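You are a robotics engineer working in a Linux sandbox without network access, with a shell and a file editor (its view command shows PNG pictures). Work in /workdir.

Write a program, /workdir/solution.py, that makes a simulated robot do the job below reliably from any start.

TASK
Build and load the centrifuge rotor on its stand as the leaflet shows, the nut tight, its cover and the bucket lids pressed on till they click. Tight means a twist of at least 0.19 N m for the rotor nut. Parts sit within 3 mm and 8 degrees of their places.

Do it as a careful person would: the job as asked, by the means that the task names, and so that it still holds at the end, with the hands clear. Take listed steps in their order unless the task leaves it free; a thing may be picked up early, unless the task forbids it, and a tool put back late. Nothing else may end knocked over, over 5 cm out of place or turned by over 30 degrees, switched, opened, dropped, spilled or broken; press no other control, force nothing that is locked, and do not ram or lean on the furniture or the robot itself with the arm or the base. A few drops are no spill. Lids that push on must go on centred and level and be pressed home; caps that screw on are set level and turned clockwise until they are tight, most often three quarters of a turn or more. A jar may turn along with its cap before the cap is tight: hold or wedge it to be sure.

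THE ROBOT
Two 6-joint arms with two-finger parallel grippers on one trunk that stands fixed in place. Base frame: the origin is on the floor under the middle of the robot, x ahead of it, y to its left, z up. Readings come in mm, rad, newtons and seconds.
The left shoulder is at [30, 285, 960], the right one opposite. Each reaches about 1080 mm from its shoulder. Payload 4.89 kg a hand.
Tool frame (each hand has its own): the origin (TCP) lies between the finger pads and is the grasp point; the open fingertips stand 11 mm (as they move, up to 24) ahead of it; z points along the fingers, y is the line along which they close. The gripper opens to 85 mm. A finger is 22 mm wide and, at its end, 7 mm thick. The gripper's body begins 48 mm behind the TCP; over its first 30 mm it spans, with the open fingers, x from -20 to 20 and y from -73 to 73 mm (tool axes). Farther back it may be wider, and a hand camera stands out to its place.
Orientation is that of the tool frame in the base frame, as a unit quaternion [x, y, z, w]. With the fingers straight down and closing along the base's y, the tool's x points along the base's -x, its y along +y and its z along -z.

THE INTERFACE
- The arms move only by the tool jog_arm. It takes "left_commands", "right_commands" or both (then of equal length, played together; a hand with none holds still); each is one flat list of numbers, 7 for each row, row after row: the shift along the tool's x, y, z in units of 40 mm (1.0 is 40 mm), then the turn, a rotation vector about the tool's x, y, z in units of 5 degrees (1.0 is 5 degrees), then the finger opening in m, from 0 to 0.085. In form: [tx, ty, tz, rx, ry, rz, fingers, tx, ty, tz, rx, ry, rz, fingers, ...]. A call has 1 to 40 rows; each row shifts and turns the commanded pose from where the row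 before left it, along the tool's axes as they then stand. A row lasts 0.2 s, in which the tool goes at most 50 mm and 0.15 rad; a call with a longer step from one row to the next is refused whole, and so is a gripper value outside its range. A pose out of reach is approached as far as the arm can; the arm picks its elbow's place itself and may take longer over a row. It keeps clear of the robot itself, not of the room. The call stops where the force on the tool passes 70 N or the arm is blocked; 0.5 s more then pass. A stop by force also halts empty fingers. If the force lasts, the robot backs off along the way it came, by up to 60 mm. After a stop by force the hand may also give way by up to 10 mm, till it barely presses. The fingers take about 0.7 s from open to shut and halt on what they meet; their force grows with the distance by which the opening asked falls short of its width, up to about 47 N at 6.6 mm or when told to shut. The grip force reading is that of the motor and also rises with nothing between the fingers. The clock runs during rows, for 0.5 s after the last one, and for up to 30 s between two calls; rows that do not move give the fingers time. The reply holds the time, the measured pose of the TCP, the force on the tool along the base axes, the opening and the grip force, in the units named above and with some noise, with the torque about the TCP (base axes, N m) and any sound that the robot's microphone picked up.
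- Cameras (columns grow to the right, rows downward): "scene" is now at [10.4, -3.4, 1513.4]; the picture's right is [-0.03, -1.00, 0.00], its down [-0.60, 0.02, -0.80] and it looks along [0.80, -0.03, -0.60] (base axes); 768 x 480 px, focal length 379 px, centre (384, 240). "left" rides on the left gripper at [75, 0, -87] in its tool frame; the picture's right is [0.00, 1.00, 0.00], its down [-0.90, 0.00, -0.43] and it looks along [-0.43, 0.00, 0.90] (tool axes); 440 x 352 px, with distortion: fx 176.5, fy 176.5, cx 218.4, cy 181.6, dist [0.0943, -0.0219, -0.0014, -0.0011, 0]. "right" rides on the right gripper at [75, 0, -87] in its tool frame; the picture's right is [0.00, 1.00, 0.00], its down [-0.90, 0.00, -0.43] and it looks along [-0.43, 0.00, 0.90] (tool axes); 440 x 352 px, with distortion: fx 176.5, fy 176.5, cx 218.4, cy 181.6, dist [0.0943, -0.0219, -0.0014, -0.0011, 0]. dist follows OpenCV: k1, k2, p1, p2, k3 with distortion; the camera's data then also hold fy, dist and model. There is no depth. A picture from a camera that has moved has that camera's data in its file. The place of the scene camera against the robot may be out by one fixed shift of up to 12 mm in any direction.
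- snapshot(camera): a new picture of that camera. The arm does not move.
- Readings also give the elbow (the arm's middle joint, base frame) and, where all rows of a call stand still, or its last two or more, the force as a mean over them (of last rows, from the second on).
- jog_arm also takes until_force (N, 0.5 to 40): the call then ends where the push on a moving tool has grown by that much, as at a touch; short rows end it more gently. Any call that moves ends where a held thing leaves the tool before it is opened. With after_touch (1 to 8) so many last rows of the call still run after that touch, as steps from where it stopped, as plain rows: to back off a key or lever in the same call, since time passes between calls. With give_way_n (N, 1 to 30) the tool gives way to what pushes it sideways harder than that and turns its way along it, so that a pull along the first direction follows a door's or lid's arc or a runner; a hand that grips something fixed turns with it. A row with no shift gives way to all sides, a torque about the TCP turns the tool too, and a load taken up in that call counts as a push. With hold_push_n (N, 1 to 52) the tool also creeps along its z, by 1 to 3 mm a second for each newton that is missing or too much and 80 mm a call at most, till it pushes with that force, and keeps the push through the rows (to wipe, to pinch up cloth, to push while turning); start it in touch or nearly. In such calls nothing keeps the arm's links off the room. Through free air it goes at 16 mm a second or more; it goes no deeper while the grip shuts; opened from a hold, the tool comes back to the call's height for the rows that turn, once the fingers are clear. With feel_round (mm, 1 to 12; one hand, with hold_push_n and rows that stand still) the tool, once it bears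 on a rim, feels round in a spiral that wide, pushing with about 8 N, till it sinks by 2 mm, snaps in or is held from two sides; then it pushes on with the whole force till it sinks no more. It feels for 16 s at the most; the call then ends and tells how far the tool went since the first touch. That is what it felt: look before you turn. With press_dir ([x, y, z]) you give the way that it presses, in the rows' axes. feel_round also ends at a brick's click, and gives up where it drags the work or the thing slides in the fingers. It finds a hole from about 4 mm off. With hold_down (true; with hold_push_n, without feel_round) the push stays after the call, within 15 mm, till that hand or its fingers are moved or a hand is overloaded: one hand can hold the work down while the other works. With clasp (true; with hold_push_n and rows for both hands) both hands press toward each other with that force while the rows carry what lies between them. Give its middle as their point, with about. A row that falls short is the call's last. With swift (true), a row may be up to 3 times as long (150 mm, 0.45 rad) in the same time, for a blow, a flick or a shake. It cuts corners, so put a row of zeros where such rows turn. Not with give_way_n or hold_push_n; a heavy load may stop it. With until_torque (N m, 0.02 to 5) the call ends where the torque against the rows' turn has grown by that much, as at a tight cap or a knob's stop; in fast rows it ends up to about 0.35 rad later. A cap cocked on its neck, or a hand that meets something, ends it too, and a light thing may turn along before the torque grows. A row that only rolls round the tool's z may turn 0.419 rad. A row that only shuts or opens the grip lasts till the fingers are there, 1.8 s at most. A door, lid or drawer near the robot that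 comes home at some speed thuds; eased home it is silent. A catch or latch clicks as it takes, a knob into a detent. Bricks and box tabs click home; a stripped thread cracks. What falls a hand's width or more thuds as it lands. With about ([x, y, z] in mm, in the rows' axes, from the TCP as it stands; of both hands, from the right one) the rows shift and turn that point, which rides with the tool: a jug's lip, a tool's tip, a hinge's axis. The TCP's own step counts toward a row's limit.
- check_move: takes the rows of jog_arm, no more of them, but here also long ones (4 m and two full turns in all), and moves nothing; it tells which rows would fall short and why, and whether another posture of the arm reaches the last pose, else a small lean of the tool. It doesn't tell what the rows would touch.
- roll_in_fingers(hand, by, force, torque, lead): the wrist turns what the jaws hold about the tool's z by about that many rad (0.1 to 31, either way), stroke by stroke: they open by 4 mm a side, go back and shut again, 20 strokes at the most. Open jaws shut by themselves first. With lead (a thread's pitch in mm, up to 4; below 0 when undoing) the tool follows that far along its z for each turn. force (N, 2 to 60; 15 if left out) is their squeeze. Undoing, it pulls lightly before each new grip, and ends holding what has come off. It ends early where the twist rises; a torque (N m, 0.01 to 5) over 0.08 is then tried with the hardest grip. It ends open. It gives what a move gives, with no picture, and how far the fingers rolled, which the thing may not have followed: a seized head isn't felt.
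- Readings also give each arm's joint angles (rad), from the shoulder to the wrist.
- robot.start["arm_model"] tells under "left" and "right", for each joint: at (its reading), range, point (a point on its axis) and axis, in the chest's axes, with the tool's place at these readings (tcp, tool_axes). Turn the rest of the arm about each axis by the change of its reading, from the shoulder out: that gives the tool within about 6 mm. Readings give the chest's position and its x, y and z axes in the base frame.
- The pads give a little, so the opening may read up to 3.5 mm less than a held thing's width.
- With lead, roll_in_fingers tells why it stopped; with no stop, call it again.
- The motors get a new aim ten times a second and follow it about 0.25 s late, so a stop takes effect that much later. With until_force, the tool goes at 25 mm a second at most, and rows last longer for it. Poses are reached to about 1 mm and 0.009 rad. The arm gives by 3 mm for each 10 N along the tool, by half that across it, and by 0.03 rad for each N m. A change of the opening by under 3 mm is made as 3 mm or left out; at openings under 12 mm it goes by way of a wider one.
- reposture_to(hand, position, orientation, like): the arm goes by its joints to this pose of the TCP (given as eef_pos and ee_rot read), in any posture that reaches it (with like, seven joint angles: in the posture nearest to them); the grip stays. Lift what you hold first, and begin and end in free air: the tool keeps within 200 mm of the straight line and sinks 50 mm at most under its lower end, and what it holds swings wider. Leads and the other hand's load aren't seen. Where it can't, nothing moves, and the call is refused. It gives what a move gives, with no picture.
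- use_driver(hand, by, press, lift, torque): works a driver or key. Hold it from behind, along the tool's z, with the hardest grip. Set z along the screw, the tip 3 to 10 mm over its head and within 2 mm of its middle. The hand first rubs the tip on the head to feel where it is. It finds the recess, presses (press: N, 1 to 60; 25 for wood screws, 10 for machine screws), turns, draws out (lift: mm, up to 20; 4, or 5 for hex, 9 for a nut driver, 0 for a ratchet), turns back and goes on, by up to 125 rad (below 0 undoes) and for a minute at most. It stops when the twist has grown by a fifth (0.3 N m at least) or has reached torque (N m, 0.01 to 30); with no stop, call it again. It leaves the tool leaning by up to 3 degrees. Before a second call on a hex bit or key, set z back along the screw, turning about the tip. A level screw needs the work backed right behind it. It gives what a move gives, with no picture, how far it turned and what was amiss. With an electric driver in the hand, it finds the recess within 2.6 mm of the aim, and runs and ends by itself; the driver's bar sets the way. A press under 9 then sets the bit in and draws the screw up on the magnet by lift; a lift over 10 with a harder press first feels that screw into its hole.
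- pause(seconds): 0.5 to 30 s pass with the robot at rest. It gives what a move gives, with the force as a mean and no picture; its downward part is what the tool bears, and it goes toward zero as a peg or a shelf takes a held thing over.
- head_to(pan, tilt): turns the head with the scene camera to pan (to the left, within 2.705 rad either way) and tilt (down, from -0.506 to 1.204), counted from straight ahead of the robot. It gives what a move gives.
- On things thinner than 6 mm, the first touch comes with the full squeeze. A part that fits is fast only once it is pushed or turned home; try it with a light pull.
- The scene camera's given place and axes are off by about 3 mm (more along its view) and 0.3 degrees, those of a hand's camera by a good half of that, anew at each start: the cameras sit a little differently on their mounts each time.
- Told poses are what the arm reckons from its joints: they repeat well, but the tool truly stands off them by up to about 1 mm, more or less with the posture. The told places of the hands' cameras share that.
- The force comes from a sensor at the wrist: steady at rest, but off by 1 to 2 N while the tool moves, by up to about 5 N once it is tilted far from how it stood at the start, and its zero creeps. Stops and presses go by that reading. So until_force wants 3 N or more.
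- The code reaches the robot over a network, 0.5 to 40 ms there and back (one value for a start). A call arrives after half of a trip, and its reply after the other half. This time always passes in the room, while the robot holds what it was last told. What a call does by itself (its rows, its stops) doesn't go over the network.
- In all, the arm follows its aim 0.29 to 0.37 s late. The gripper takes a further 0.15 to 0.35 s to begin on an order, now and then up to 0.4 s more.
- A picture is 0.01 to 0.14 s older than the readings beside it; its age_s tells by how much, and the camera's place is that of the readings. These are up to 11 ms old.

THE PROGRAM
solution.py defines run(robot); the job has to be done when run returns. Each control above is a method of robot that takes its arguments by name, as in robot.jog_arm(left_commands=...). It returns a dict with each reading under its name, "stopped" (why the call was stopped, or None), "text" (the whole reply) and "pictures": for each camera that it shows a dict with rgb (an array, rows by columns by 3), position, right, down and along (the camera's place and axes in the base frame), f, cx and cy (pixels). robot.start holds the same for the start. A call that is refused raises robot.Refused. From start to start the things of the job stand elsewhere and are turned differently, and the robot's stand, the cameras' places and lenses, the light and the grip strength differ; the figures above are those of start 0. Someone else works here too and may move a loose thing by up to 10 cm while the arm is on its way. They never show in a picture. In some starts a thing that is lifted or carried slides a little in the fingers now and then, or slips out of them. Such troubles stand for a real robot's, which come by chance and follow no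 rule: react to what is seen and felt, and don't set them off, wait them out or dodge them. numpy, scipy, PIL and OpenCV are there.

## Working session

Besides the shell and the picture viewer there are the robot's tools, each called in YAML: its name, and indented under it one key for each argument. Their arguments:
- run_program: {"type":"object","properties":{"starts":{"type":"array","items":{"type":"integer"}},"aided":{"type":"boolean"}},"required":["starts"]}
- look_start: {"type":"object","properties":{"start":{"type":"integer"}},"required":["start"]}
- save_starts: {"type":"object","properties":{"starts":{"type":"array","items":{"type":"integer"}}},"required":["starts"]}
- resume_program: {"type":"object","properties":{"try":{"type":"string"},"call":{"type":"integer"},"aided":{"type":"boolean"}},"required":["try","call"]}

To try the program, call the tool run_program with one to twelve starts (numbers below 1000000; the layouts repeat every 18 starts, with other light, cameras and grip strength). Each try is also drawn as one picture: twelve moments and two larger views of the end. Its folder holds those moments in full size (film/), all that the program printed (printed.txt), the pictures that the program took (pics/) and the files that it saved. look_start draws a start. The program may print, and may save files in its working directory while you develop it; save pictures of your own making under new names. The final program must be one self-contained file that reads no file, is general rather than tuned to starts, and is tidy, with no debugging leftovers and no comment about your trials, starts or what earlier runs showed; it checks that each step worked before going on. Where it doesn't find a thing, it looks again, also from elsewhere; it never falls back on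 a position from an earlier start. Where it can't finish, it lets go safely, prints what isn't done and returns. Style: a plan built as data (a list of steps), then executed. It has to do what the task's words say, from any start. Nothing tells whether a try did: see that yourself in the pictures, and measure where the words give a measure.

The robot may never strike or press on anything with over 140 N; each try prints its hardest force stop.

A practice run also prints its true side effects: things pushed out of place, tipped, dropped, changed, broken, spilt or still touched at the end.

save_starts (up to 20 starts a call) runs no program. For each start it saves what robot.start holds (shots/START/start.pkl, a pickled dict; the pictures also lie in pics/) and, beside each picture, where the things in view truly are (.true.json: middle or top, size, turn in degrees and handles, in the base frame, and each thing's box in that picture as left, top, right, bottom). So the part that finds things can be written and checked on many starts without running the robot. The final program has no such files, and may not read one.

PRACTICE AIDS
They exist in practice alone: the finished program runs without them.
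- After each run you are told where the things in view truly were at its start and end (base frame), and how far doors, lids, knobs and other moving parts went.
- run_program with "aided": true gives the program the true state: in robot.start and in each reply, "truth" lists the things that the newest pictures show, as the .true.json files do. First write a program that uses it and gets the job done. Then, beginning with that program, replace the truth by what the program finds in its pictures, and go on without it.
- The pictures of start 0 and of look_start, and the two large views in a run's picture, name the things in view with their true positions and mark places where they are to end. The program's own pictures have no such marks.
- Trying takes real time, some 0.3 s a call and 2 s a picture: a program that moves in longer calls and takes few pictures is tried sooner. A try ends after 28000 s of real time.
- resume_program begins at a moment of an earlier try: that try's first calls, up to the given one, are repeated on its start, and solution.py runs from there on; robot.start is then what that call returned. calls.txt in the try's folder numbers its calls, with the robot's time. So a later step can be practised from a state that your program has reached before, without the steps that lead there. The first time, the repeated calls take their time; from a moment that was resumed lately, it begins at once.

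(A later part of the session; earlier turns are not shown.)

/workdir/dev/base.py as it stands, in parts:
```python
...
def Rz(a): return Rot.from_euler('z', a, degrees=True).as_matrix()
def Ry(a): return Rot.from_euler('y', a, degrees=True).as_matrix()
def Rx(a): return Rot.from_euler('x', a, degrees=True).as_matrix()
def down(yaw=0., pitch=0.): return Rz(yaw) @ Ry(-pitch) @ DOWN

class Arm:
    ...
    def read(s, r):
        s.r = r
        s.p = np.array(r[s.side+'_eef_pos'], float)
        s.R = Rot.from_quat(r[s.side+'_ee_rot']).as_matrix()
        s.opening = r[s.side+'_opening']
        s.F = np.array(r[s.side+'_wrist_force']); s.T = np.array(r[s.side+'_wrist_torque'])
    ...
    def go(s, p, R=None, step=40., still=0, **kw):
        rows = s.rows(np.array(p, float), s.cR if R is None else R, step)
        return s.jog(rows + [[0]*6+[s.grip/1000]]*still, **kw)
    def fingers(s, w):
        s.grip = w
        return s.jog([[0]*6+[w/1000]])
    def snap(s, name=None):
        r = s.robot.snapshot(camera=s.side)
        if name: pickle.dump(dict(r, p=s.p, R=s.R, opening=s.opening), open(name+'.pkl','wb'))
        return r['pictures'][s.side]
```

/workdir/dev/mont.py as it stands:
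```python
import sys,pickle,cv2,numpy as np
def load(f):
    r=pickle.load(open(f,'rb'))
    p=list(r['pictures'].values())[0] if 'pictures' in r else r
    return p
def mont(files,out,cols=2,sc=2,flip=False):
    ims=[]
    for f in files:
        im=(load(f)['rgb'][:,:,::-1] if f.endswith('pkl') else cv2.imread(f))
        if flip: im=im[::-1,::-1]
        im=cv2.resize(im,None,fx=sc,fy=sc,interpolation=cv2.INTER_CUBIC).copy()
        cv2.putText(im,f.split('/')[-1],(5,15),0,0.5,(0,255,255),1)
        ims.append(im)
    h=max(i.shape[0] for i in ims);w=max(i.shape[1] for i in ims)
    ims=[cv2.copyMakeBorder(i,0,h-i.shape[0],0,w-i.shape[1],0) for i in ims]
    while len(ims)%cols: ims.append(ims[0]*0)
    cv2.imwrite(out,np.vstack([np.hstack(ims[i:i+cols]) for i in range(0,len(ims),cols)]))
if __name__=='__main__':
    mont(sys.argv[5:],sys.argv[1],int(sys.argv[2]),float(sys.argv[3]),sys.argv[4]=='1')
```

View /workdir/tmp/a.png

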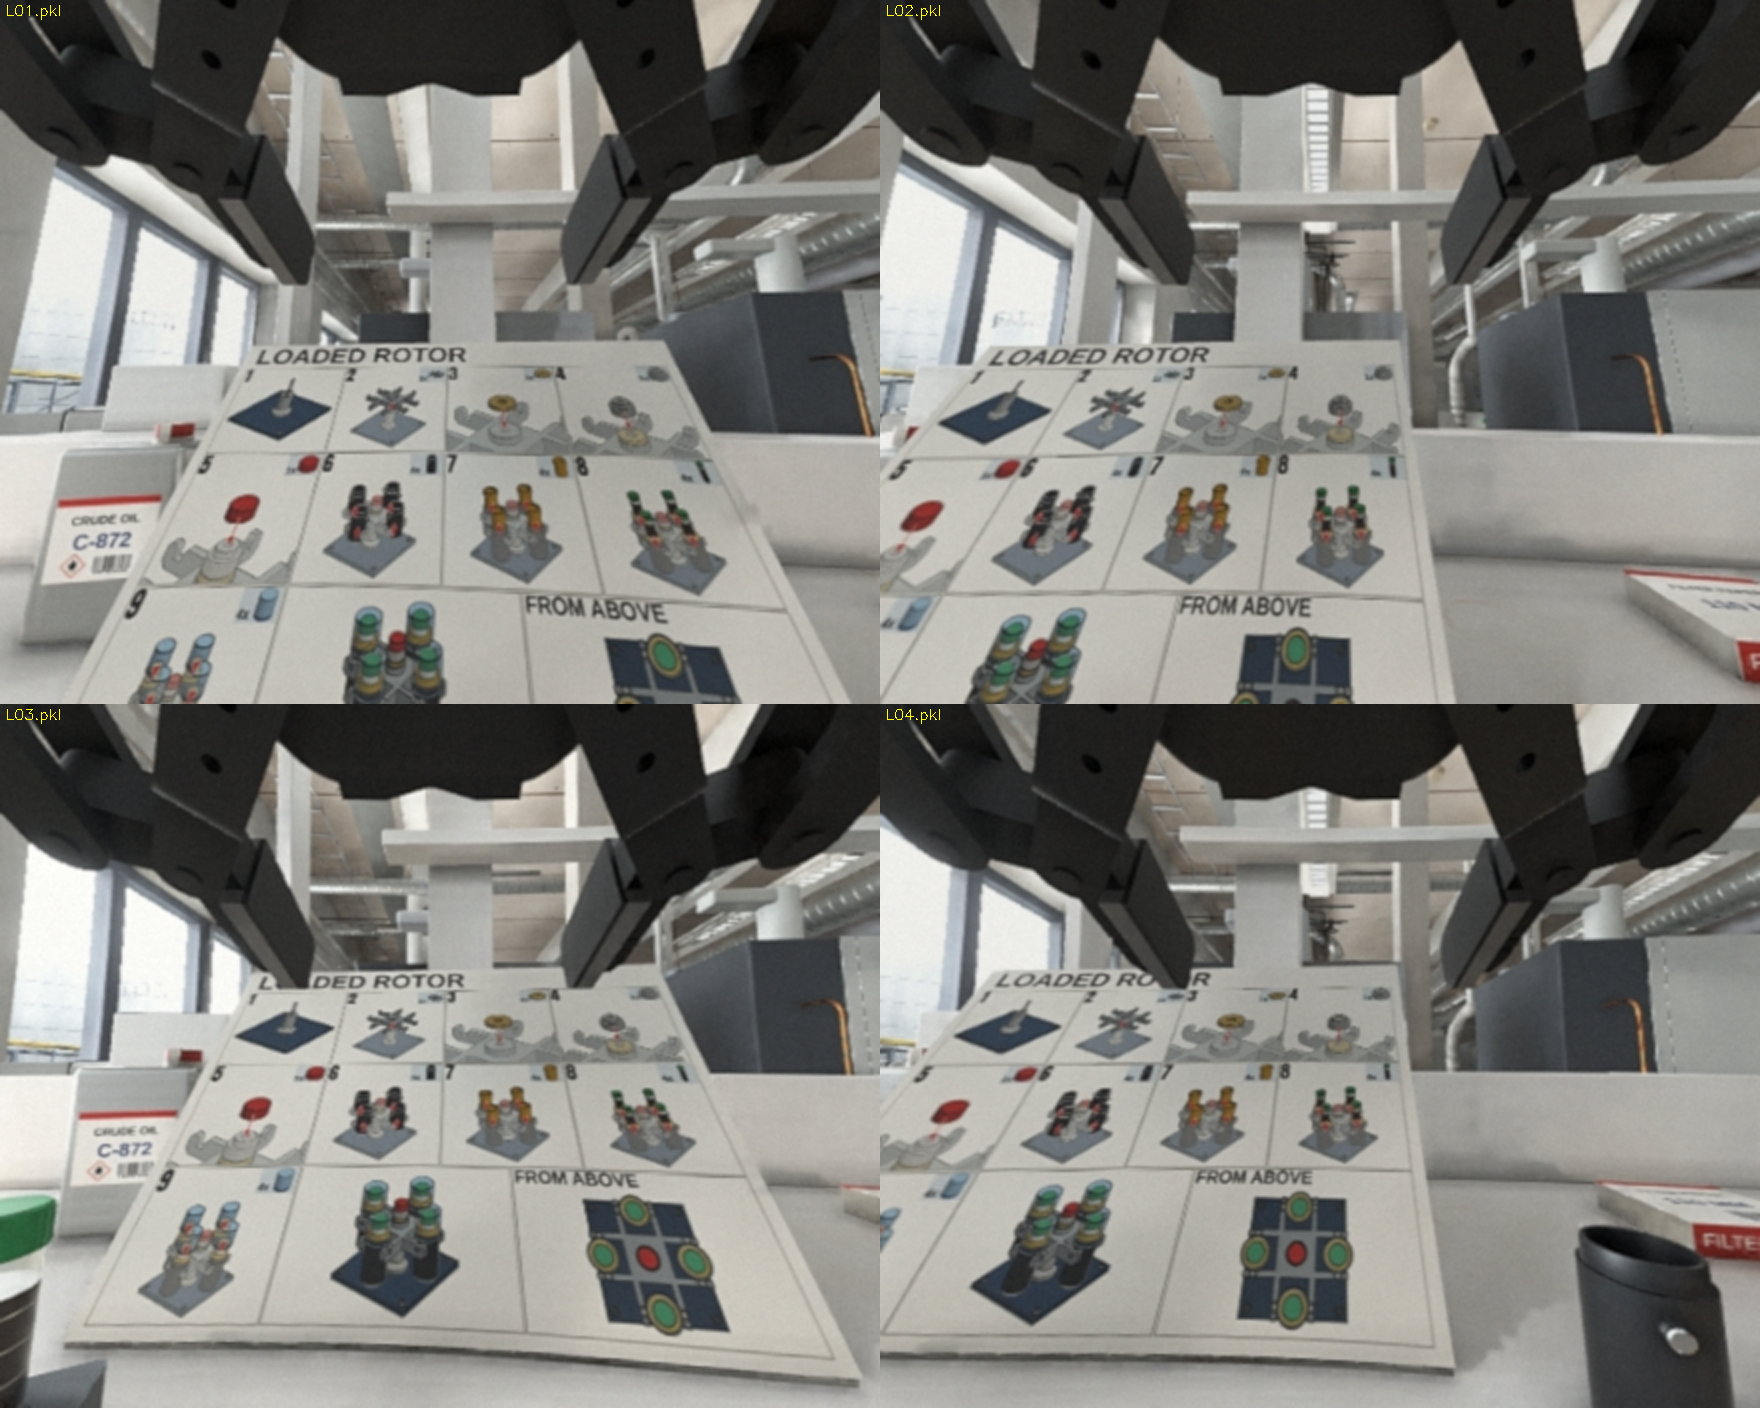

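View /workdir/tmp/b.png

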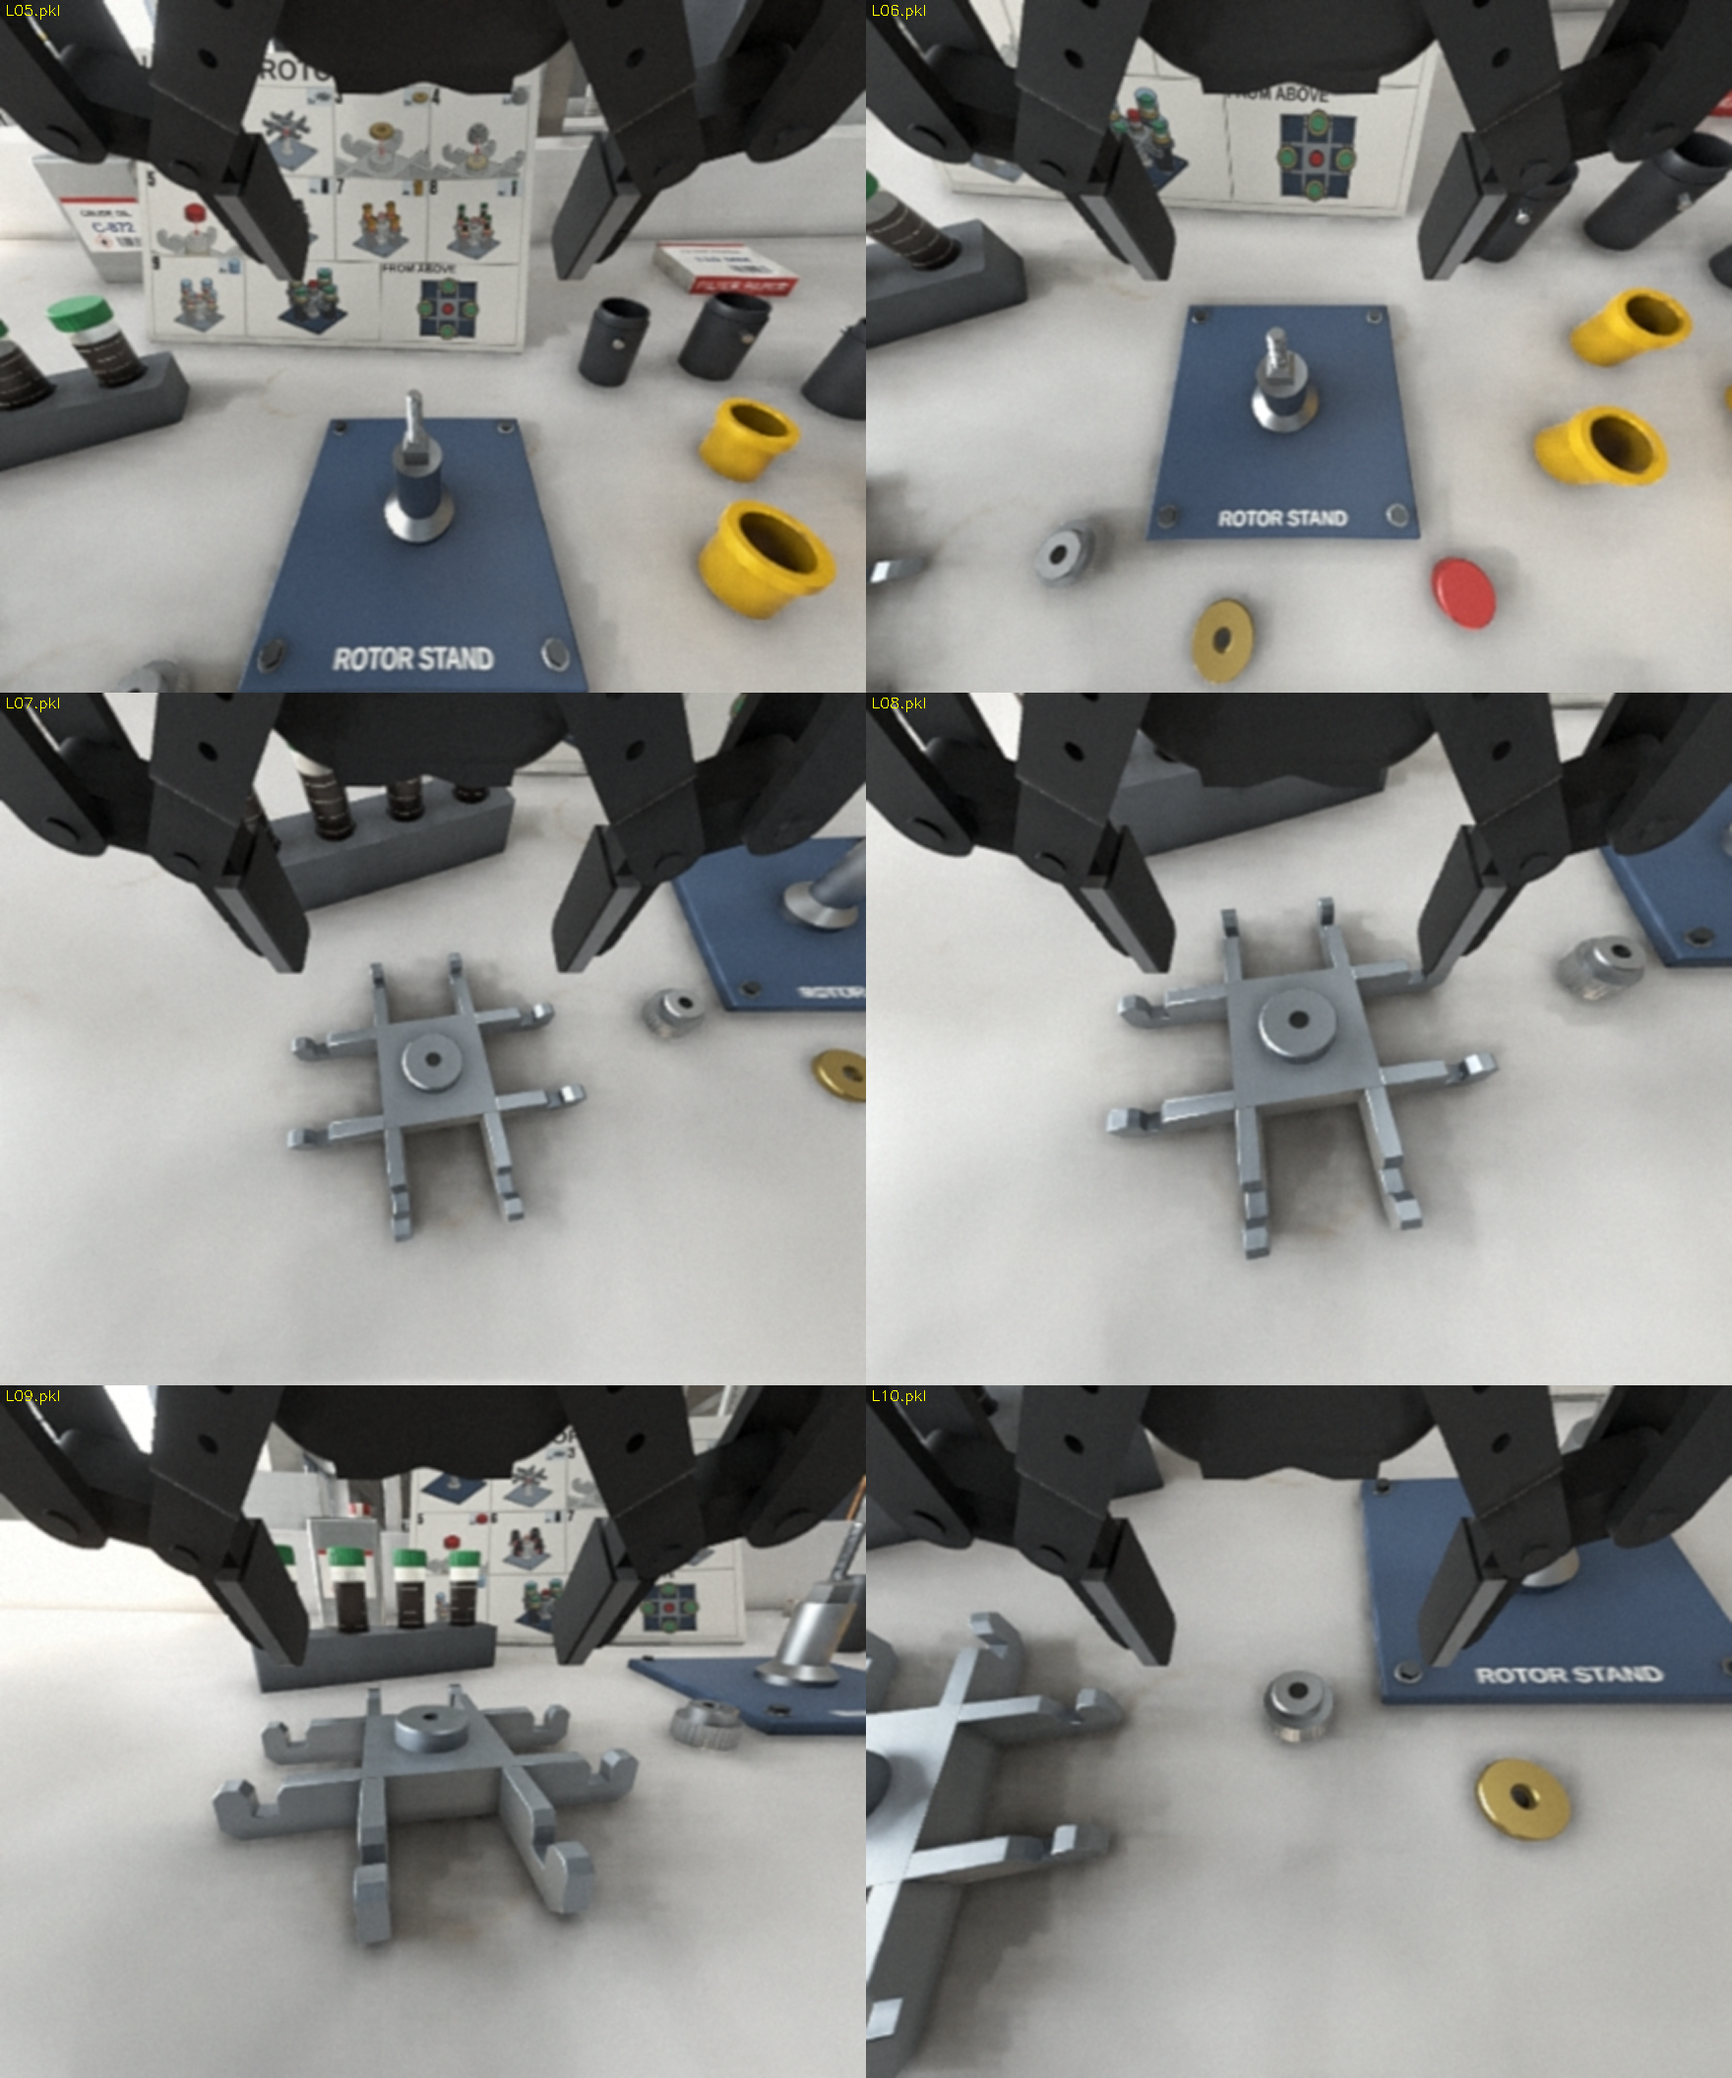

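```bash
cd /workdir; d=runs/004_start0; python3 dev/mont.py tmp/a.png 3 1.4 1 $d/L1[25].pkl $d/R0[0-3].pkl
python3 - <<'EOF'
import pickle,numpy as np
np.set_printoptions(suppress=True,precision=2,linewidth=160)
r=pickle.load(open('runs/004_start0/R02.pkl','rb'))
print([t for t in r.get('truth',[]) if 'lid' in t['name']][:1], set(t['name'] for t in r.get('truth',[])))
for i in range(18):
    s=pickle.load(open(f'shots/{i}/start.pkl','rb'))
    p=s['pictures']
    out=[]
    from scipy.spatial.transform import Rotation as Rot
    for h in ['left','right']:
        R=Rot.from_quat(s[h+'_ee_rot']).as_matrix()
        c=p[h]
        out+= [R.T@(c['position']-s[h+'_eef_pos']), c['f'],c['cx'],c['cy'],c['dist'][:2]]
    print(i,p['scene']['position'],p['scene']['f'],p['scene']['rgb'].shape,*out)
for i in (0,5):
  s=pickle.load(open(f'shots/{i}/start.pkl','rb'))
  for h in ['left','right']:
    m=s['arm_model'][h]
    P=np.array(m['point']);A=np.array(m['axis']);q=m['at'];tcp=np.array(m['tcp']);T=np.array(m['tool_axes']).T
    for j in range(7):
        if j==2: continue
        R=Rot.from_rotvec(-A[j]*q[j]).as_matrix()
        for k in range(j+1,7):
            P[k]=P[j]+R@(P[k]-P[j]);A[k]=R@A[k]
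        tcp=P[j]+R@(tcp-P[j]);T=R@T
    print(h);print(np.hstack([P,A]));print(tcp,T.T)
EOF
```

```text
[] {'tube sleeve', 'crude oil tube', 'rotor bucket', 'rotor nut', 'centrifuge rotor', 'nut cover', 'clamp washer'}
0 [  10.4   -3.4 1513.4] 379.1 (480, 768, 3) [ 74.2  -1.2 -87. ] 176.5 218.4 181.6 [ 0.09 -0.02] [ 75.4    0.45 -87.6 ] 176.5 218.4 181.6 [ 0.09 -0.02]
1 [  13.7   -3.8 1522.3] 294.5 (480, 768, 3) [ 76.4    0.65 -87.1 ] 176.5 218.4 181.6 [ 0.09 -0.02] [ 74.22  -0.05 -87.75] 176.5 218.4 181.6 [ 0.09 -0.02]
2 [   9.9   -1.6 1512.2] 307.4 (480, 768, 3) [ 75.73  -1.9  -86.75] 176.5 218.4 181.6 [ 0.09 -0.02] [ 74.8   0.7 -87.5] 176.5 218.4 181.6 [ 0.09 -0.02]
3 [  10.7    0.6 1513.9] 323.6 (480, 768, 3) [ 77.3   0.  -86.7] 176.5 218.4 181.6 [ 0.09 -0.02] [ 74.4   0.2 -87.3] 176.5 218.4 181.6 [ 0.09 -0.02]
4 [   9.4   -0.9 1511. ] 298.0 (480, 768, 3) [ 73.83  -1.3  -86.75] 176.5 218.4 181.6 [ 0.09 -0.02] [ 75.5   0.4 -87.7] 176.5 218.4 181.6 [ 0.09 -0.02]
5 [   1.6   14.7 1498.9] 381.1 (480, 768, 3) [ 73.78   0.55 -86.95] 176.5 218.4 181.6 [ 0.09 -0.02] [ 75.6   -0.17 -87.5 ] 176.5 218.4 181.6 [ 0.09 -0.02]
6 [   1.7    5.  1497.5] 353.0 (480, 768, 3) [ 76.    1.2 -86.8] 176.5 218.4 181.6 [ 0.09 -0.02] [ 74.6  -0.4 -87.7] 176.5 218.4 181.6 [ 0.09 -0.02]
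7 [   7.8  -10.  1509.1] 298.1 (480, 768, 3) [ 73.6   -0.67 -86.8 ] 176.5 218.4 181.6 [ 0.09 -0.02] [ 75.58   0.2  -87.45] 176.5 218.4 181.6 [ 0.09 -0.02]
8 [  10.7    3.7 1514.1] 312.3 (480, 768, 3) [ 73.7   0.4 -86.9] 176.5 218.4 181.6 [ 0.09 -0.02] [ 75.52  -0.45 -87.35] 176.5 218.4 181.6 [ 0.09 -0.02]
9 [   9.3   -2.9 1511.1] 297.7 (480, 768, 3) [ 76.1  -1.  -86.7] 176.5 218.4 181.6 [ 0.09 -0.02] [ 74.7   0.1 -87.8] 176.5 218.4 181.6 [ 0.09 -0.02]
10 [   0.2    8.7 1495.6] 308.8 (480, 768, 3) [ 76.57   0.5  -86.85] 176.5 218.4 181.6 [ 0.09 -0.02] [ 74.8   -0.35 -87.8 ] 176.5 218.4 181.6 [ 0.09 -0.02]
11 [   9.8    1.8 1511.9] 358.6 (480, 768, 3) [ 76.1  -0.9 -86.9] 176.5 218.4 181.6 [ 0.09 -0.02] [ 74.6    0.67 -87.5 ] 176.5 218.4 181.6 [ 0.09 -0.02]
12 [   9.9   -3.4 1512.2] 298.1 (480, 768, 3) [ 76.7   0.6 -86.9] 176.5 218.4 181.6 [ 0.09 -0.02] [ 74.58  -0.22 -87.45] 176.5 218.4 181.6 [ 0.09 -0.02]
13 [  10.4   12.4 1515.3] 337.9 (480, 768, 3) [ 76.77  -0.3  -86.85] 176.5 218.4 181.6 [ 0.09 -0.02] [ 74.33  -0.2  -87.55] 176.5 218.4 181.6 [ 0.09 -0.02]
14 [   8.1    7.3 1509.1] 308.2 (480, 768, 3) [ 73.2  -0.4 -87.1] 176.5 218.4 181.6 [ 0.09 -0.02] [ 75.42  -0.15 -87.85] 176.5 218.4 181.6 [ 0.09 -0.02]
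15 [  12.5  -11.9 1520.6] 365.5 (480, 768, 3) [ 74.   -0.3 -87.1] 176.5 218.4 181.6 [ 0.09 -0.02] [ 75.4    0.18 -87.4 ] 176.5 218.4 181.6 [ 0.09 -0.02]
16 [  10.4   -3.5 1513.4] 304.0 (480, 768, 3) [ 73.83  -1.25 -86.65] 176.5 218.4 181.6 [ 0.09 -0.02] [ 75.4    0.48 -87.7 ] 176.5 218.4 181.6 [ 0.09 -0.02]
17 [  10.2   -1.3 1513. ] 396.6 (480, 768, 3) [ 73.7   0.4 -86.9] 176.5 218.4 181.6 [ 0.09 -0.02] [ 75.52  -0.3  -87.75] 176.5 218.4 181.6 [ 0.09 -0.02]
left
[[ 60.   420.     0.     0.     0.    -1.  ]
 [ 59.96 281.99   0.     0.     1.     0.  ]
 [ 59.96 281.99   0.     0.     0.     0.  ]
 [ 60.   413.06 425.     0.     1.    -0.  ]
 [ 60.   413.02 816.97  -0.    -1.     0.  ]
 [ 60.02 285.97 816.97   1.    -0.    -0.  ]
 [160.02 185.96 816.9   -0.     1.    -0.  ]]
[160.    43.96 816.95] [[-1. -0. -0.]
 [ 0. -0. -1.]
 [ 0. -1.  0.]]
right
[[  60.   -420.      0.      0.      0.      1.  ]
 [  59.96 -282.03    0.     -0.      1.      0.  ]
 [  59.96 -282.03    0.      0.      0.      0.  ]
 [  60.01 -413.02  424.98   -0.      1.     -0.  ]
 [  60.03 -412.97  816.99    0.     -1.     -0.  ]
 [  60.02 -285.97  816.99   -1.     -0.      0.  ]
 [ 160.01 -185.98  816.91   -0.      1.      0.  ]]
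[159.99 -43.98 816.91] [[-1. -0.  0.]
 [ 0. -0.  1.]
 [-0.  1.  0.]]
left
[[ 60.   420.     0.     0.     0.    -1.  ]
 [ 59.99 281.98   0.     0.     1.     0.  ]
 [ 59.99 281.98   0.     0.     0.     0.  ]
 [ 59.95 413.   424.99   0.     1.    -0.  ]
 [ 59.85 412.95 817.02  -0.    -1.    -0.  ]
 [ 59.93 286.01 817.02   1.    -0.     0.  ]
 [159.87 185.92 817.09   0.     1.    -0.  ]]
[159.89  43.92 817.09] [[-1.  0. -0.]
 [ 0. -0. -1.]
 [-0. -1.  0.]]
right
[[  60.   -420.      0.      0.      0.      1.  ]
 [  60.01 -281.98    0.     -0.      1.      0.  ]
 [  60.01 -281.98    0.      0.      0.      0.  ]
 [  60.03 -413.05  424.97   -0.      1.      0.  ]
 [  59.96 -413.02  816.98    0.     -1.      0.  ]
 [  59.89 -286.04  816.98   -1.     -0.     -0.  ]
 [ 159.95 -186.01  817.01   -0.      1.     -0.  ]]
[159.94 -44.01 817.  ] [[-1. -0. -0.]
 [-0.  0.  1.]
 [-0.  1. -0.]]
```

View /workdir/tmp/a.png

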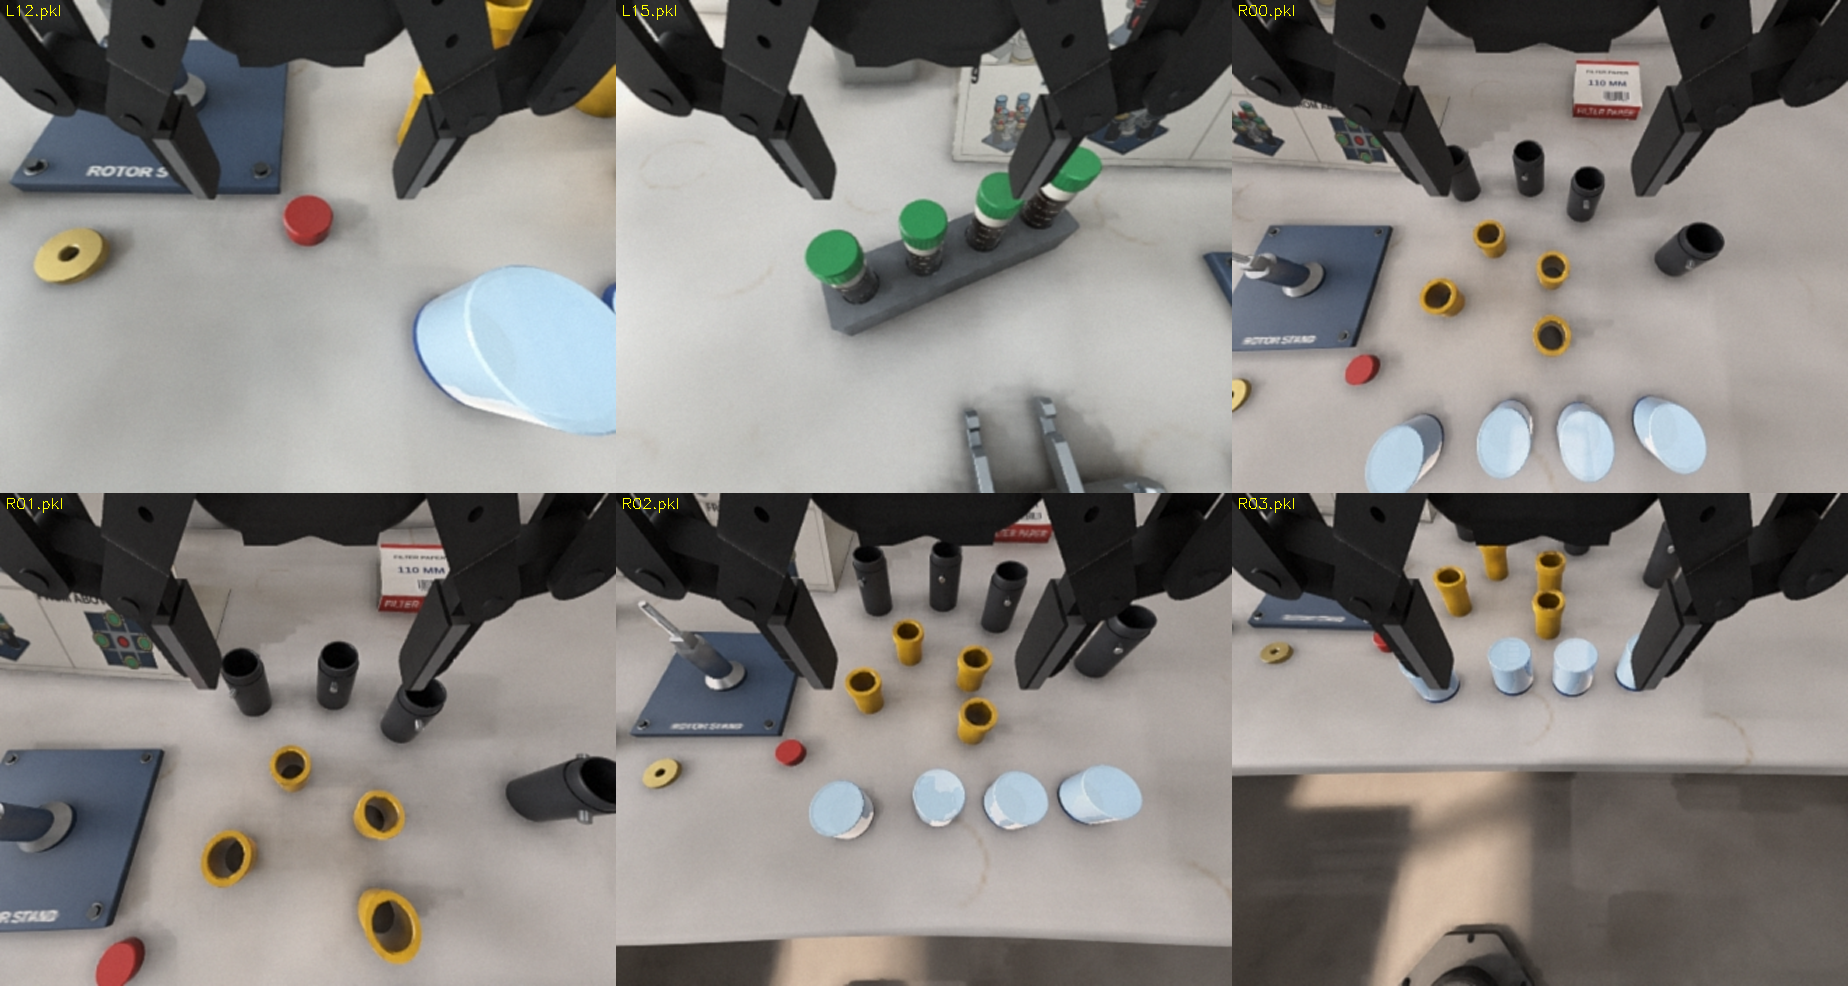

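```bash
cd /workdir; cat > dev/vt.py <<'EOF'
import pickle,cv2,numpy as np
from scipy.spatial.transform import Rotation as Rot
np.set_printoptions(suppress=True,precision=2,linewidth=170)
class Cam:
    def __init__(s,p):
        s.rgb=p['rgb']; s.o=np.array(p['position'],float)
        M=np.array([p['right'],p['down'],p['along']],float).T
        u,_,vt=np.linalg.svd(M); s.M=u@vt
        s.f=p['f']; s.c=np.array([p['cx'],p['cy']]); s.d=np.array(p.get('dist',np.zeros(5)),float)
    def distort(s,x,y):
        k1,k2,p1,p2,k3=s.d; r2=x*x+y*y; g=1+r2*(k1+r2*(k2+r2*k3))
        return x*g+2*p1*x*y+p2*(r2+2*x*x), y*g+p1*(r2+2*y*y)+2*p2*x*y
    def proj(s,P):
        q=(np.asarray(P,float)-s.o)@s.M
        x,y=s.distort(q[...,0]/q[...,2],q[...,1]/q[...,2])
        return np.stack([x,y],-1)*s.f+s.c
    def ray(s,uv):
        t=(np.asarray(uv,float)-s.c)/s.f; x,y=t[...,0].copy(),t[...,1].copy()
        for _ in range(12):
            a,b=s.distort(x,y); x=x+(t[...,0]-a)*.9; y=y+(t[...,1]-b)*.9
        return np.stack([x,y,np.ones_like(x)],-1)@s.M.T
    def at(s,uv,z):
        d=s.ray(uv); return s.o+d*((z-s.o[2])/d[...,2])[...,None]
def load(f):
    r=pickle.load(open(f,'rb')); return Cam(list(r['pictures'].values())[0]), r
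def ortho(cam,O,ex,ey,w,h,res):
    a=np.arange(-w/2,w/2,res);b=np.arange(-h/2,h/2,res)
    P=np.array(O,float)+a[None,:,None]*np.array(ex,float)+b[:,None,None]*np.array(ey,float)
    uv=cam.proj(P).astype(np.float32)
    return cv2.remap(cam.rgb,uv[...,0],uv[...,1],cv2.INTER_CUBIC)
EOF
python3 - <<'EOF'
import sys; sys.path.insert(0,'dev')
from vt import *
fing=[]
for i in range(18):
    s=pickle.load(open(f'shots/{i}/start.pkl','rb'))
    c=Cam(s['pictures']['scene'])
    im=ortho(c,[830,40,908],[0,-1,0],[-1,0,0],400,400,1).astype(float)
    m=((im[...,2]>im[...,0]*1.35)&(im[...,2]<170)&(im[...,2]>40)).astype(np.uint8)
    n,l,st,ce=cv2.connectedComponentsWithStats(m); k=1+np.argmax(st[1:,4])
    (u,v),(w,h),a=cv2.minAreaRect(np.argwhere(l==k)[:,::-1].astype(np.float32))
    x,y=830+200-v,40+200-u
    print(i,round(x),round(y),round(w),round(h),round((-a+45)%90-45,1),'dL',round(np.hypot(x-60,y-420)),'dR',round(np.hypot(x-60,y+420)))
    if i<8: fing.append(np.hstack([cv2.resize(s['pictures'][h]['rgb'][200:250,130:180,::-1],None,fx=4,fy=4,interpolation=cv2.INTER_NEAREST) for h in ['left','right']]))
cv2.imwrite('tmp/a.png',np.vstack([np.hstack(fing[:4]),np.hstack(fing[4:])]))
EOF
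```

```text
0 829 53 166 159 0.0 dL 852 dR 903
1 822 48 160 153 0.0 dL 848 dR 895
2 836 46 163 159 0.0 dL 861 dR 904
3 823 44 159 163 -0.5 dL 851 dR 893
4 830 59 165 158 0.0 dL 850 dR 906
5 816 56 156 162 0.0 dL 839 dR 893
6 822 52 165 158 0.0 dL 846 dR 896
7 839 90 154 99 0.5 dL 846 dR 931
8 828 66 166 157 0.5 dL 846 dR 909
9 822 41 165 158 0.0 dL 851 dR 890
10 824 51 166 158 0.0 dL 848 dR 898
11 823 50 164 157 0.6 dL 848 dR 896
12 816 52 167 159 0.0 dL 840 dR 891
13 824 50 164 168 0.0 dL 849 dR 897
14 832 56 160 168 0.0 dL 854 dR 907
15 830 51 159 168 -0.6 dL 854 dR 903
16 824 54 165 157 0.0 dL 847 dR 900
17 834 60 171 161 0.0 dL 854 dR 911
```

View /workdir/tmp/a.png

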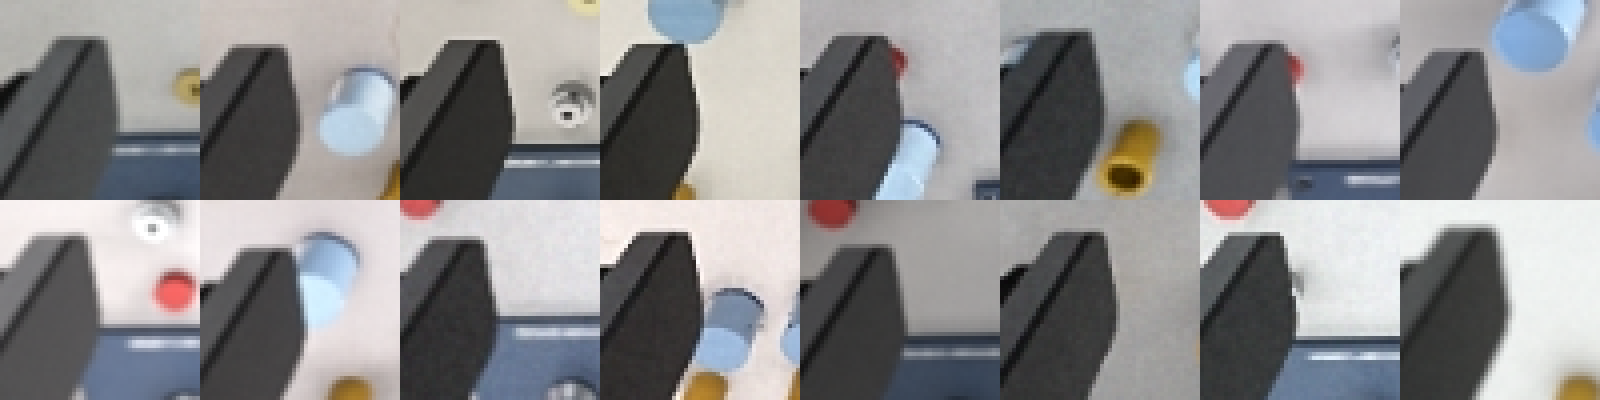

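```bash
cd /workdir; cat >> dev/base.py <<'EOF'

def joints(side, p, R):
    s = 1 if side == 'left' else -1
    m = np.array([1, s, 1.])
    z, x = R[:, 2]*m, R[:, 0]*m
    w = np.asarray(p)*m - 242*z - [60, 420, 960]
    r = math.sqrt(max(w[0]**2 + w[1]**2 - 134**2, 1.))
    pan = math.atan2(w[1], w[0]) + math.atan2(134, r)
    back = Rz(-math.degrees(pan)); z, x = back @ z, back @ x
    q6 = math.acos(np.clip(-z[1], -1, 1)); phi = math.atan2(-z[0], -z[2])
    a, h = r - 100*math.cos(phi), w[2] + 100*math.sin(phi)
    D = math.hypot(a, h)
    x = Rx(-math.degrees(q6)) @ Ry(-math.degrees(phi)) @ x
    return D, -pan, phi, q6, math.atan2(x[2], -x[0])

def cam_pose(target, dist, yaw, pitch, up=0.):
    """Tool pose whose camera sees target at dist, `up` degrees off its axis, away from the fingers."""
    R = down(yaw, pitch); a = math.radians(25.4-up)
    return np.array(target) - R @ (np.array([75,0,-87.]) + dist*np.array([-math.sin(a),0,math.cos(a)])), R
EOF
cat dev/base.py - > solution.py <<'EOF'

def run(robot):
    L, Rr = Arm(robot,'left'), Arm(robot,'right')
    Rr.go([450,-450,1250])
    def view(A, name, p, R):
        J = joints(A.side, p, R)
        if J[0] > 812: print(name, 'out of reach', J); return
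        r = A.go(p, R, still=3)
        e1 = A.p-p
        r = robot.pause(seconds=0.5); A.read(r)
        print(name, np.round(p), 'err', e1.round(1), (A.p-p).round(1), np.round(Rot.from_matrix(R.T@A.R).as_rotvec(),3), np.round(J,2), r[A.side+'_joint angles'], A.F, r['clock'])
        A.snap(name)
    S=np.array([829,53,985.])
    k=0
    L.go([600,150,1200])
    for yaw,pitch,d,up in [(0,10,170,10),(0,40,130,15),(0,60,130,15),(-40,40,130,15),(-90,30,130,15),(-90,10,170,10),(40,30,130,15),(0,15,100,35),(0,5,220,25)]:
        p,R=cam_pose(S,d,yaw,pitch,up); view(L,'S%02d'%k,p,R); k+=1
    L.go([700,200,1150],down())
    k=0
    for T,yaw,pitch,d,up in [([736,168,912],-10,25,100,25),([736,168,912],-10,0,90,20),([697,80,903],0,10,100,20),([693,324,920],9,30,150,15),([693,324,920],9,0,150,15),([693,324,920],-45,20,150,15)]:
        p,R=cam_pose(T,d,yaw,pitch,up); L.go(L.cp*[1,1,0]+[0,0,1020]); view(L,'P%02d'%k,p,R); k+=1
    L.go(L.cp*[1,1,0]+[0,0,1100])
    p,R=cam_pose([854,449,980],120,0,40,25); view(L,'P%02d'%k,p,R)
    L.go([600,450,1250],down())
    k=0
    for T,yaw,pitch,d,up in [([847,-429,955],-23,40,120,25),([847,-429,955],-23,10,120,25),([847,-429,955],67,35,120,25),([746,-260,930],0,10,120,25),([746,-260,930],60,25,130,30),([666,-369,930],30,35,120,25),([666,-369,930],30,0,130,20),([717,-48,906],-30,10,110,25)]:
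        p,R=cam_pose(T,d,yaw,pitch,up); Rr.go(Rr.cp*[1,1,0]+[0,0,1100]); Rr.go(p*[1,1,0]+[0,0,1100],R); view(Rr,'R%02d'%k,p,R); k+=1
    Rr.go(Rr.cp*[1,1,0]+[0,0,1200])
EOF
```

```text
(no output)
```

run_program:
  starts: [0]
  aided: true

```text
start 0: the program ran to its end; ended at 128 s after 97 calls; force stops 0; side effects: none; picture: runs/005_start0/film.png
truly, at the start (base frame, mm): centrifuge rotor middle [693.0, 324.0, 916.0], turned -81.0 degrees; clamp washer middle [697.0, 80.0, 903.0], turned -97.0 degrees; rotor bucket middle [967.0, -128.0, 939.0], turned -112.0 degrees; tube sleeve middle [868.0, -181.0, 923.0], turned -119.0 degrees; crude oil tube middle [854.0, 449.0, 956.0], turned -67.0 degrees; rotor bucket middle [977.0, -231.0, 939.0], turned -100.0 degrees; tube sleeve middle [789.0, -131.0, 923.0], turned -98.0 degrees; crude oil tube middle [876.0, 397.0, 956.0], turned -67.0 degrees; rotor bucket middle [931.0, -310.0, 939.0], turned -95.0 degrees; tube sleeve middle [823.0, -263.0, 923.0], turned -91.0 degrees; crude oil tube middle [898.0, 346.0, 956.0], turned -67.0 degrees; rotor bucket middle [847.0, -429.0, 939.0], turned -113.0 degrees; tube sleeve middle [746.0, -260.0, 923.0], turned -100.0 degrees; crude oil tube middle [920.0, 295.0, 956.0], turned -67.0 degrees; rotor nut middle [736.0, 168.0, 910.0], turned -83.0 degrees; nut cover middle [717.0, -48.0, 906.0], turned -66.0 degrees
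truly, at the end (base frame, mm): centrifuge rotor middle [693.0, 324.0, 916.0], turned -81.0 degrees; clamp washer middle [697.0, 80.0, 903.0], turned -97.0 degrees; rotor bucket middle [967.0, -128.0, 939.0], turned -112.0 degrees; tube sleeve middle [868.0, -181.0, 923.0], turned -119.0 degrees; crude oil tube middle [854.0, 449.0, 956.0], turned -67.0 degrees; rotor bucket middle [977.0, -231.0, 939.0], turned -100.0 degrees; tube sleeve middle [789.0, -131.0, 923.0], turned -98.0 degrees; crude oil tube middle [876.0, 397.0, 956.0], turned -67.0 degrees; rotor bucket middle [931.0, -310.0, 939.0], turned -95.0 degrees; tube sleeve middle [823.0, -263.0, 923.0], turned -91.0 degrees; crude oil tube middle [898.0, 346.0, 956.0], turned -67.0 degrees; rotor bucket middle [847.0, -429.0, 939.0], turned -113.0 degrees; tube sleeve middle [746.0, -260.0, 923.0], turned -100.0 degrees; crude oil tube middle [920.0, 295.0, 956.0], turned -67.0 degrees; rotor nut middle [736.0, 168.0, 910.0], turned -83.0 degrees; nut cover middle [717.0, -48.0, 906.0], turned -66.0 degrees
e+02 -4.000e-02 -5.200e-01  1.630e+00  1.000e-01] [-0.04, 0.25, 0.0, 1.906, 2.676, 1.63, 0.099] [ 0.7 -1.3 -0.6] 55.3
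P04 [740. 331. 981.] err [-0.9  1.1  0.1] [-0.9  1.1  0.1] [ 0.004 -0.006 -0.001] [ 6.3015e+02 -7.0000e-02 -0.0000e+00  1.5700e+00  9.0000e-02] [-0.07, 0.478, 0.0, 1.391, 1.874, 1.567, 0.087] [0.1 0.5 0.6] 59.5
P05 [710. 307. 993.] err [-0.2  0.6 -0.3] [-0.2  0.6 -0.2] [ 0.    -0.002 -0.002] [ 5.3739e+02 -1.4000e-01 -2.2000e-01  1.3000e+00 -8.9000e-01] [-0.136, 0.302, 0.0, 1.71, 2.229, 1.295, -0.89] [ 0.2 -0.1  1. ] 64.5
P06 [ 890.  449. 1053.] err [-0.6  0.8  0.1] [-0.7  0.9  0.2] [ 0.002 -0.002 -0.001] [ 6.2209e+02 -2.4000e-01 -6.8000e-01  1.4200e+00 -1.9000e-01] [-0.246, 0.545, 0.0, 1.415, 2.644, 1.412, -0.188] [-0.2 -1.1 -0.6] 69.7
R00 [ 880. -443. 1028.] err [-0.5  0.  -0.5] [-0.5  0.  -0.5] [0.002 0.    0.001] [ 6.1671e+02 -1.4000e-01 -6.8000e-01  1.7400e+00  2.0000e-01] [-0.143, 0.576, 0.0, 1.433, 2.69, 1.738, 0.202] [ 0.4  1.  -1.9] 79.2
R01 [ 909. -455. 1000.] err [-0.8 -0.1 -0.5] [-0.8 -0.1 -0.6] [-0.     0.001  0.003] [ 7.4807e+02 -1.9000e-01 -1.7000e-01  1.6100e+00  2.1000e-01] [-0.19, 0.815, 0.0, 0.831, 1.817, 1.607, 0.211] [ 0.   0.4 -0.2] 84.9
R02 [ 863. -391. 1025.] err [-0.   0.7 -0.2] [-0.   0.7 -0.1] [ 0.001 -0.     0.001] [ 6.9291e+02 -3.1000e-01 -6.0000e-02  9.6000e-01 -1.4600e+00] [-0.307, 0.656, 0.0, 1.121, 1.845, 0.963, -1.454] [-0.4  0.3 -2.2] 92.4
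R03 [ 813. -260.  975.] err [-0.7 -0.1 -0.9] [-0.7 -0.1 -0.9] [ 0.006 -0.002 -0.001] [ 6.6179e+02  4.0000e-02 -1.7000e-01  1.5800e+00  4.0000e-02] [0.038, 0.607, 0.0, 1.258, 2.042, 1.583, 0.038] [-0.2  0.5 -1.1] 99.5
R04 [ 776. -209. 1005.] err [-0.1  0.1 -0.2] [-0.1  0.1 -0.2] [-0.003  0.002  0.001] [ 6.1453e+02 -2.0000e-02 -2.2000e-01  1.1900e+00 -1.0200e+00] [-0.016, 0.482, 0.0, 1.438, 2.14, 1.194, -1.021] [ 0.1  0.8 -1.3] 106.4
R05 [ 702. -348. 1000.] err [-0.2  0.3  0. ] [-0.2  0.3  0.1] [0.004 0.004 0.003] [ 4.5779e+02 -2.5000e-01 -4.6000e-01  1.1600e+00 -6.8000e-01] [-0.251, 0.216, 0.0, 1.953, 2.632, 1.162, -0.675] [ 0.2  1.5 -2.4] 112.2
R06 [ 720. -338.  972.] err [-0.3  0.3 -0.5] [-0.3  0.3 -0.4] [-0.002 -0.001 -0.   ] [ 6.0767e+02 -8.0000e-02 -0.0000e+00  1.5700e+00 -6.0000e-01] [-0.079, 0.442, 0.0, 1.466, 1.908, 1.569, -0.602] [-0.5  0.  -0.3] 118.5
R07 [777. -83. 942.] err [-0.1  0.4 -0.5] [-0.1  0.4 -0.4] [ 0.    -0.002 -0.002] [ 6.9015e+02  3.1000e-01 -1.2000e-01  1.7000e+00  8.3000e-01] [0.311, 0.724, 0.0, 1.133, 1.977, 1.702, 0.826] [ 0.3  0.5 -0.1] 125.6
```

```bash
cd /workdir; d=runs/005_start0; cat > dev/crop.py <<'EOF'
import sys; sys.path.insert(0,'/workdir/dev')
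from vt import *
def facing(cam,T,w,h,res):
    """picture resampled on the upright plane through T that faces the camera"""
    d=np.array(T,float)-cam.o; d[2]=0; d/=np.linalg.norm(d)
    return ortho(cam,T,[d[1],-d[0],0],[0,0,-1],w,h,res)
def tile(ims,cols,out):
    h=max(i.shape[0] for i in ims);w=max(i.shape[1] for i in ims)
    ims=[cv2.copyMakeBorder(i,0,h-i.shape[0],0,w-i.shape[1],0) for i in ims]
    while len(ims)%cols: ims.append(ims[0]*0)
    cv2.imwrite(out,np.vstack([np.hstack(ims[i:i+cols]) for i in range(0,len(ims),cols)])[:,:,::-1])
def crop(cam,T,half,sc):
    u,v=cam.proj(T); M=np.array([[sc,0,half*sc-u*sc],[0,sc,half*sc-v*sc]])
    return cv2.warpAffine(cam.rgb,M,(int(2*half*sc),int(2*half*sc)),flags=cv2.INTER_CUBIC)[::-1,::-1].copy()
EOF
grep -c reach $d/printed.txt; ls $d/*.pkl | xargs -n1 basename | tr '\n' ' '; python3 - <<'EOF'
import sys; sys.path.insert(0,'dev')
from crop import *
d='runs/005_start0/'
ims=[]
for n in ['S01','S02','S04','S07']:
    c,r=load(d+n+'.pkl'); ims.append(crop(c,[829,53,965],80,2.8))
for n,T in [('P00',[736,168,910]),('P02',[697,80,903]),('P06',[854,449,980]),('R00',[847,-429,945]),('R01',[847,-429,960]),('R02',[847,-429,945]),('R04',[746,-260,925]),('R05',[666,-369,925])]:
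    c,r=load(d+n+'.pkl'); ims.append(crop(c,T,40 if n in('P00','P02') else 64,5.6 if n in('P00','P02') else 3.5))
tile(ims,4,'tmp/a.png')
EOF
```

```text
1
P00.pkl P01.pkl P02.pkl P03.pkl P04.pkl P05.pkl P06.pkl R00.pkl R01.pkl R02.pkl R03.pkl R04.pkl R05.pkl R06.pkl R07.pkl S00.pkl S01.pkl S02.pkl S03.pkl S04.pkl S05.pkl S06.pkl S07.pkl 
```

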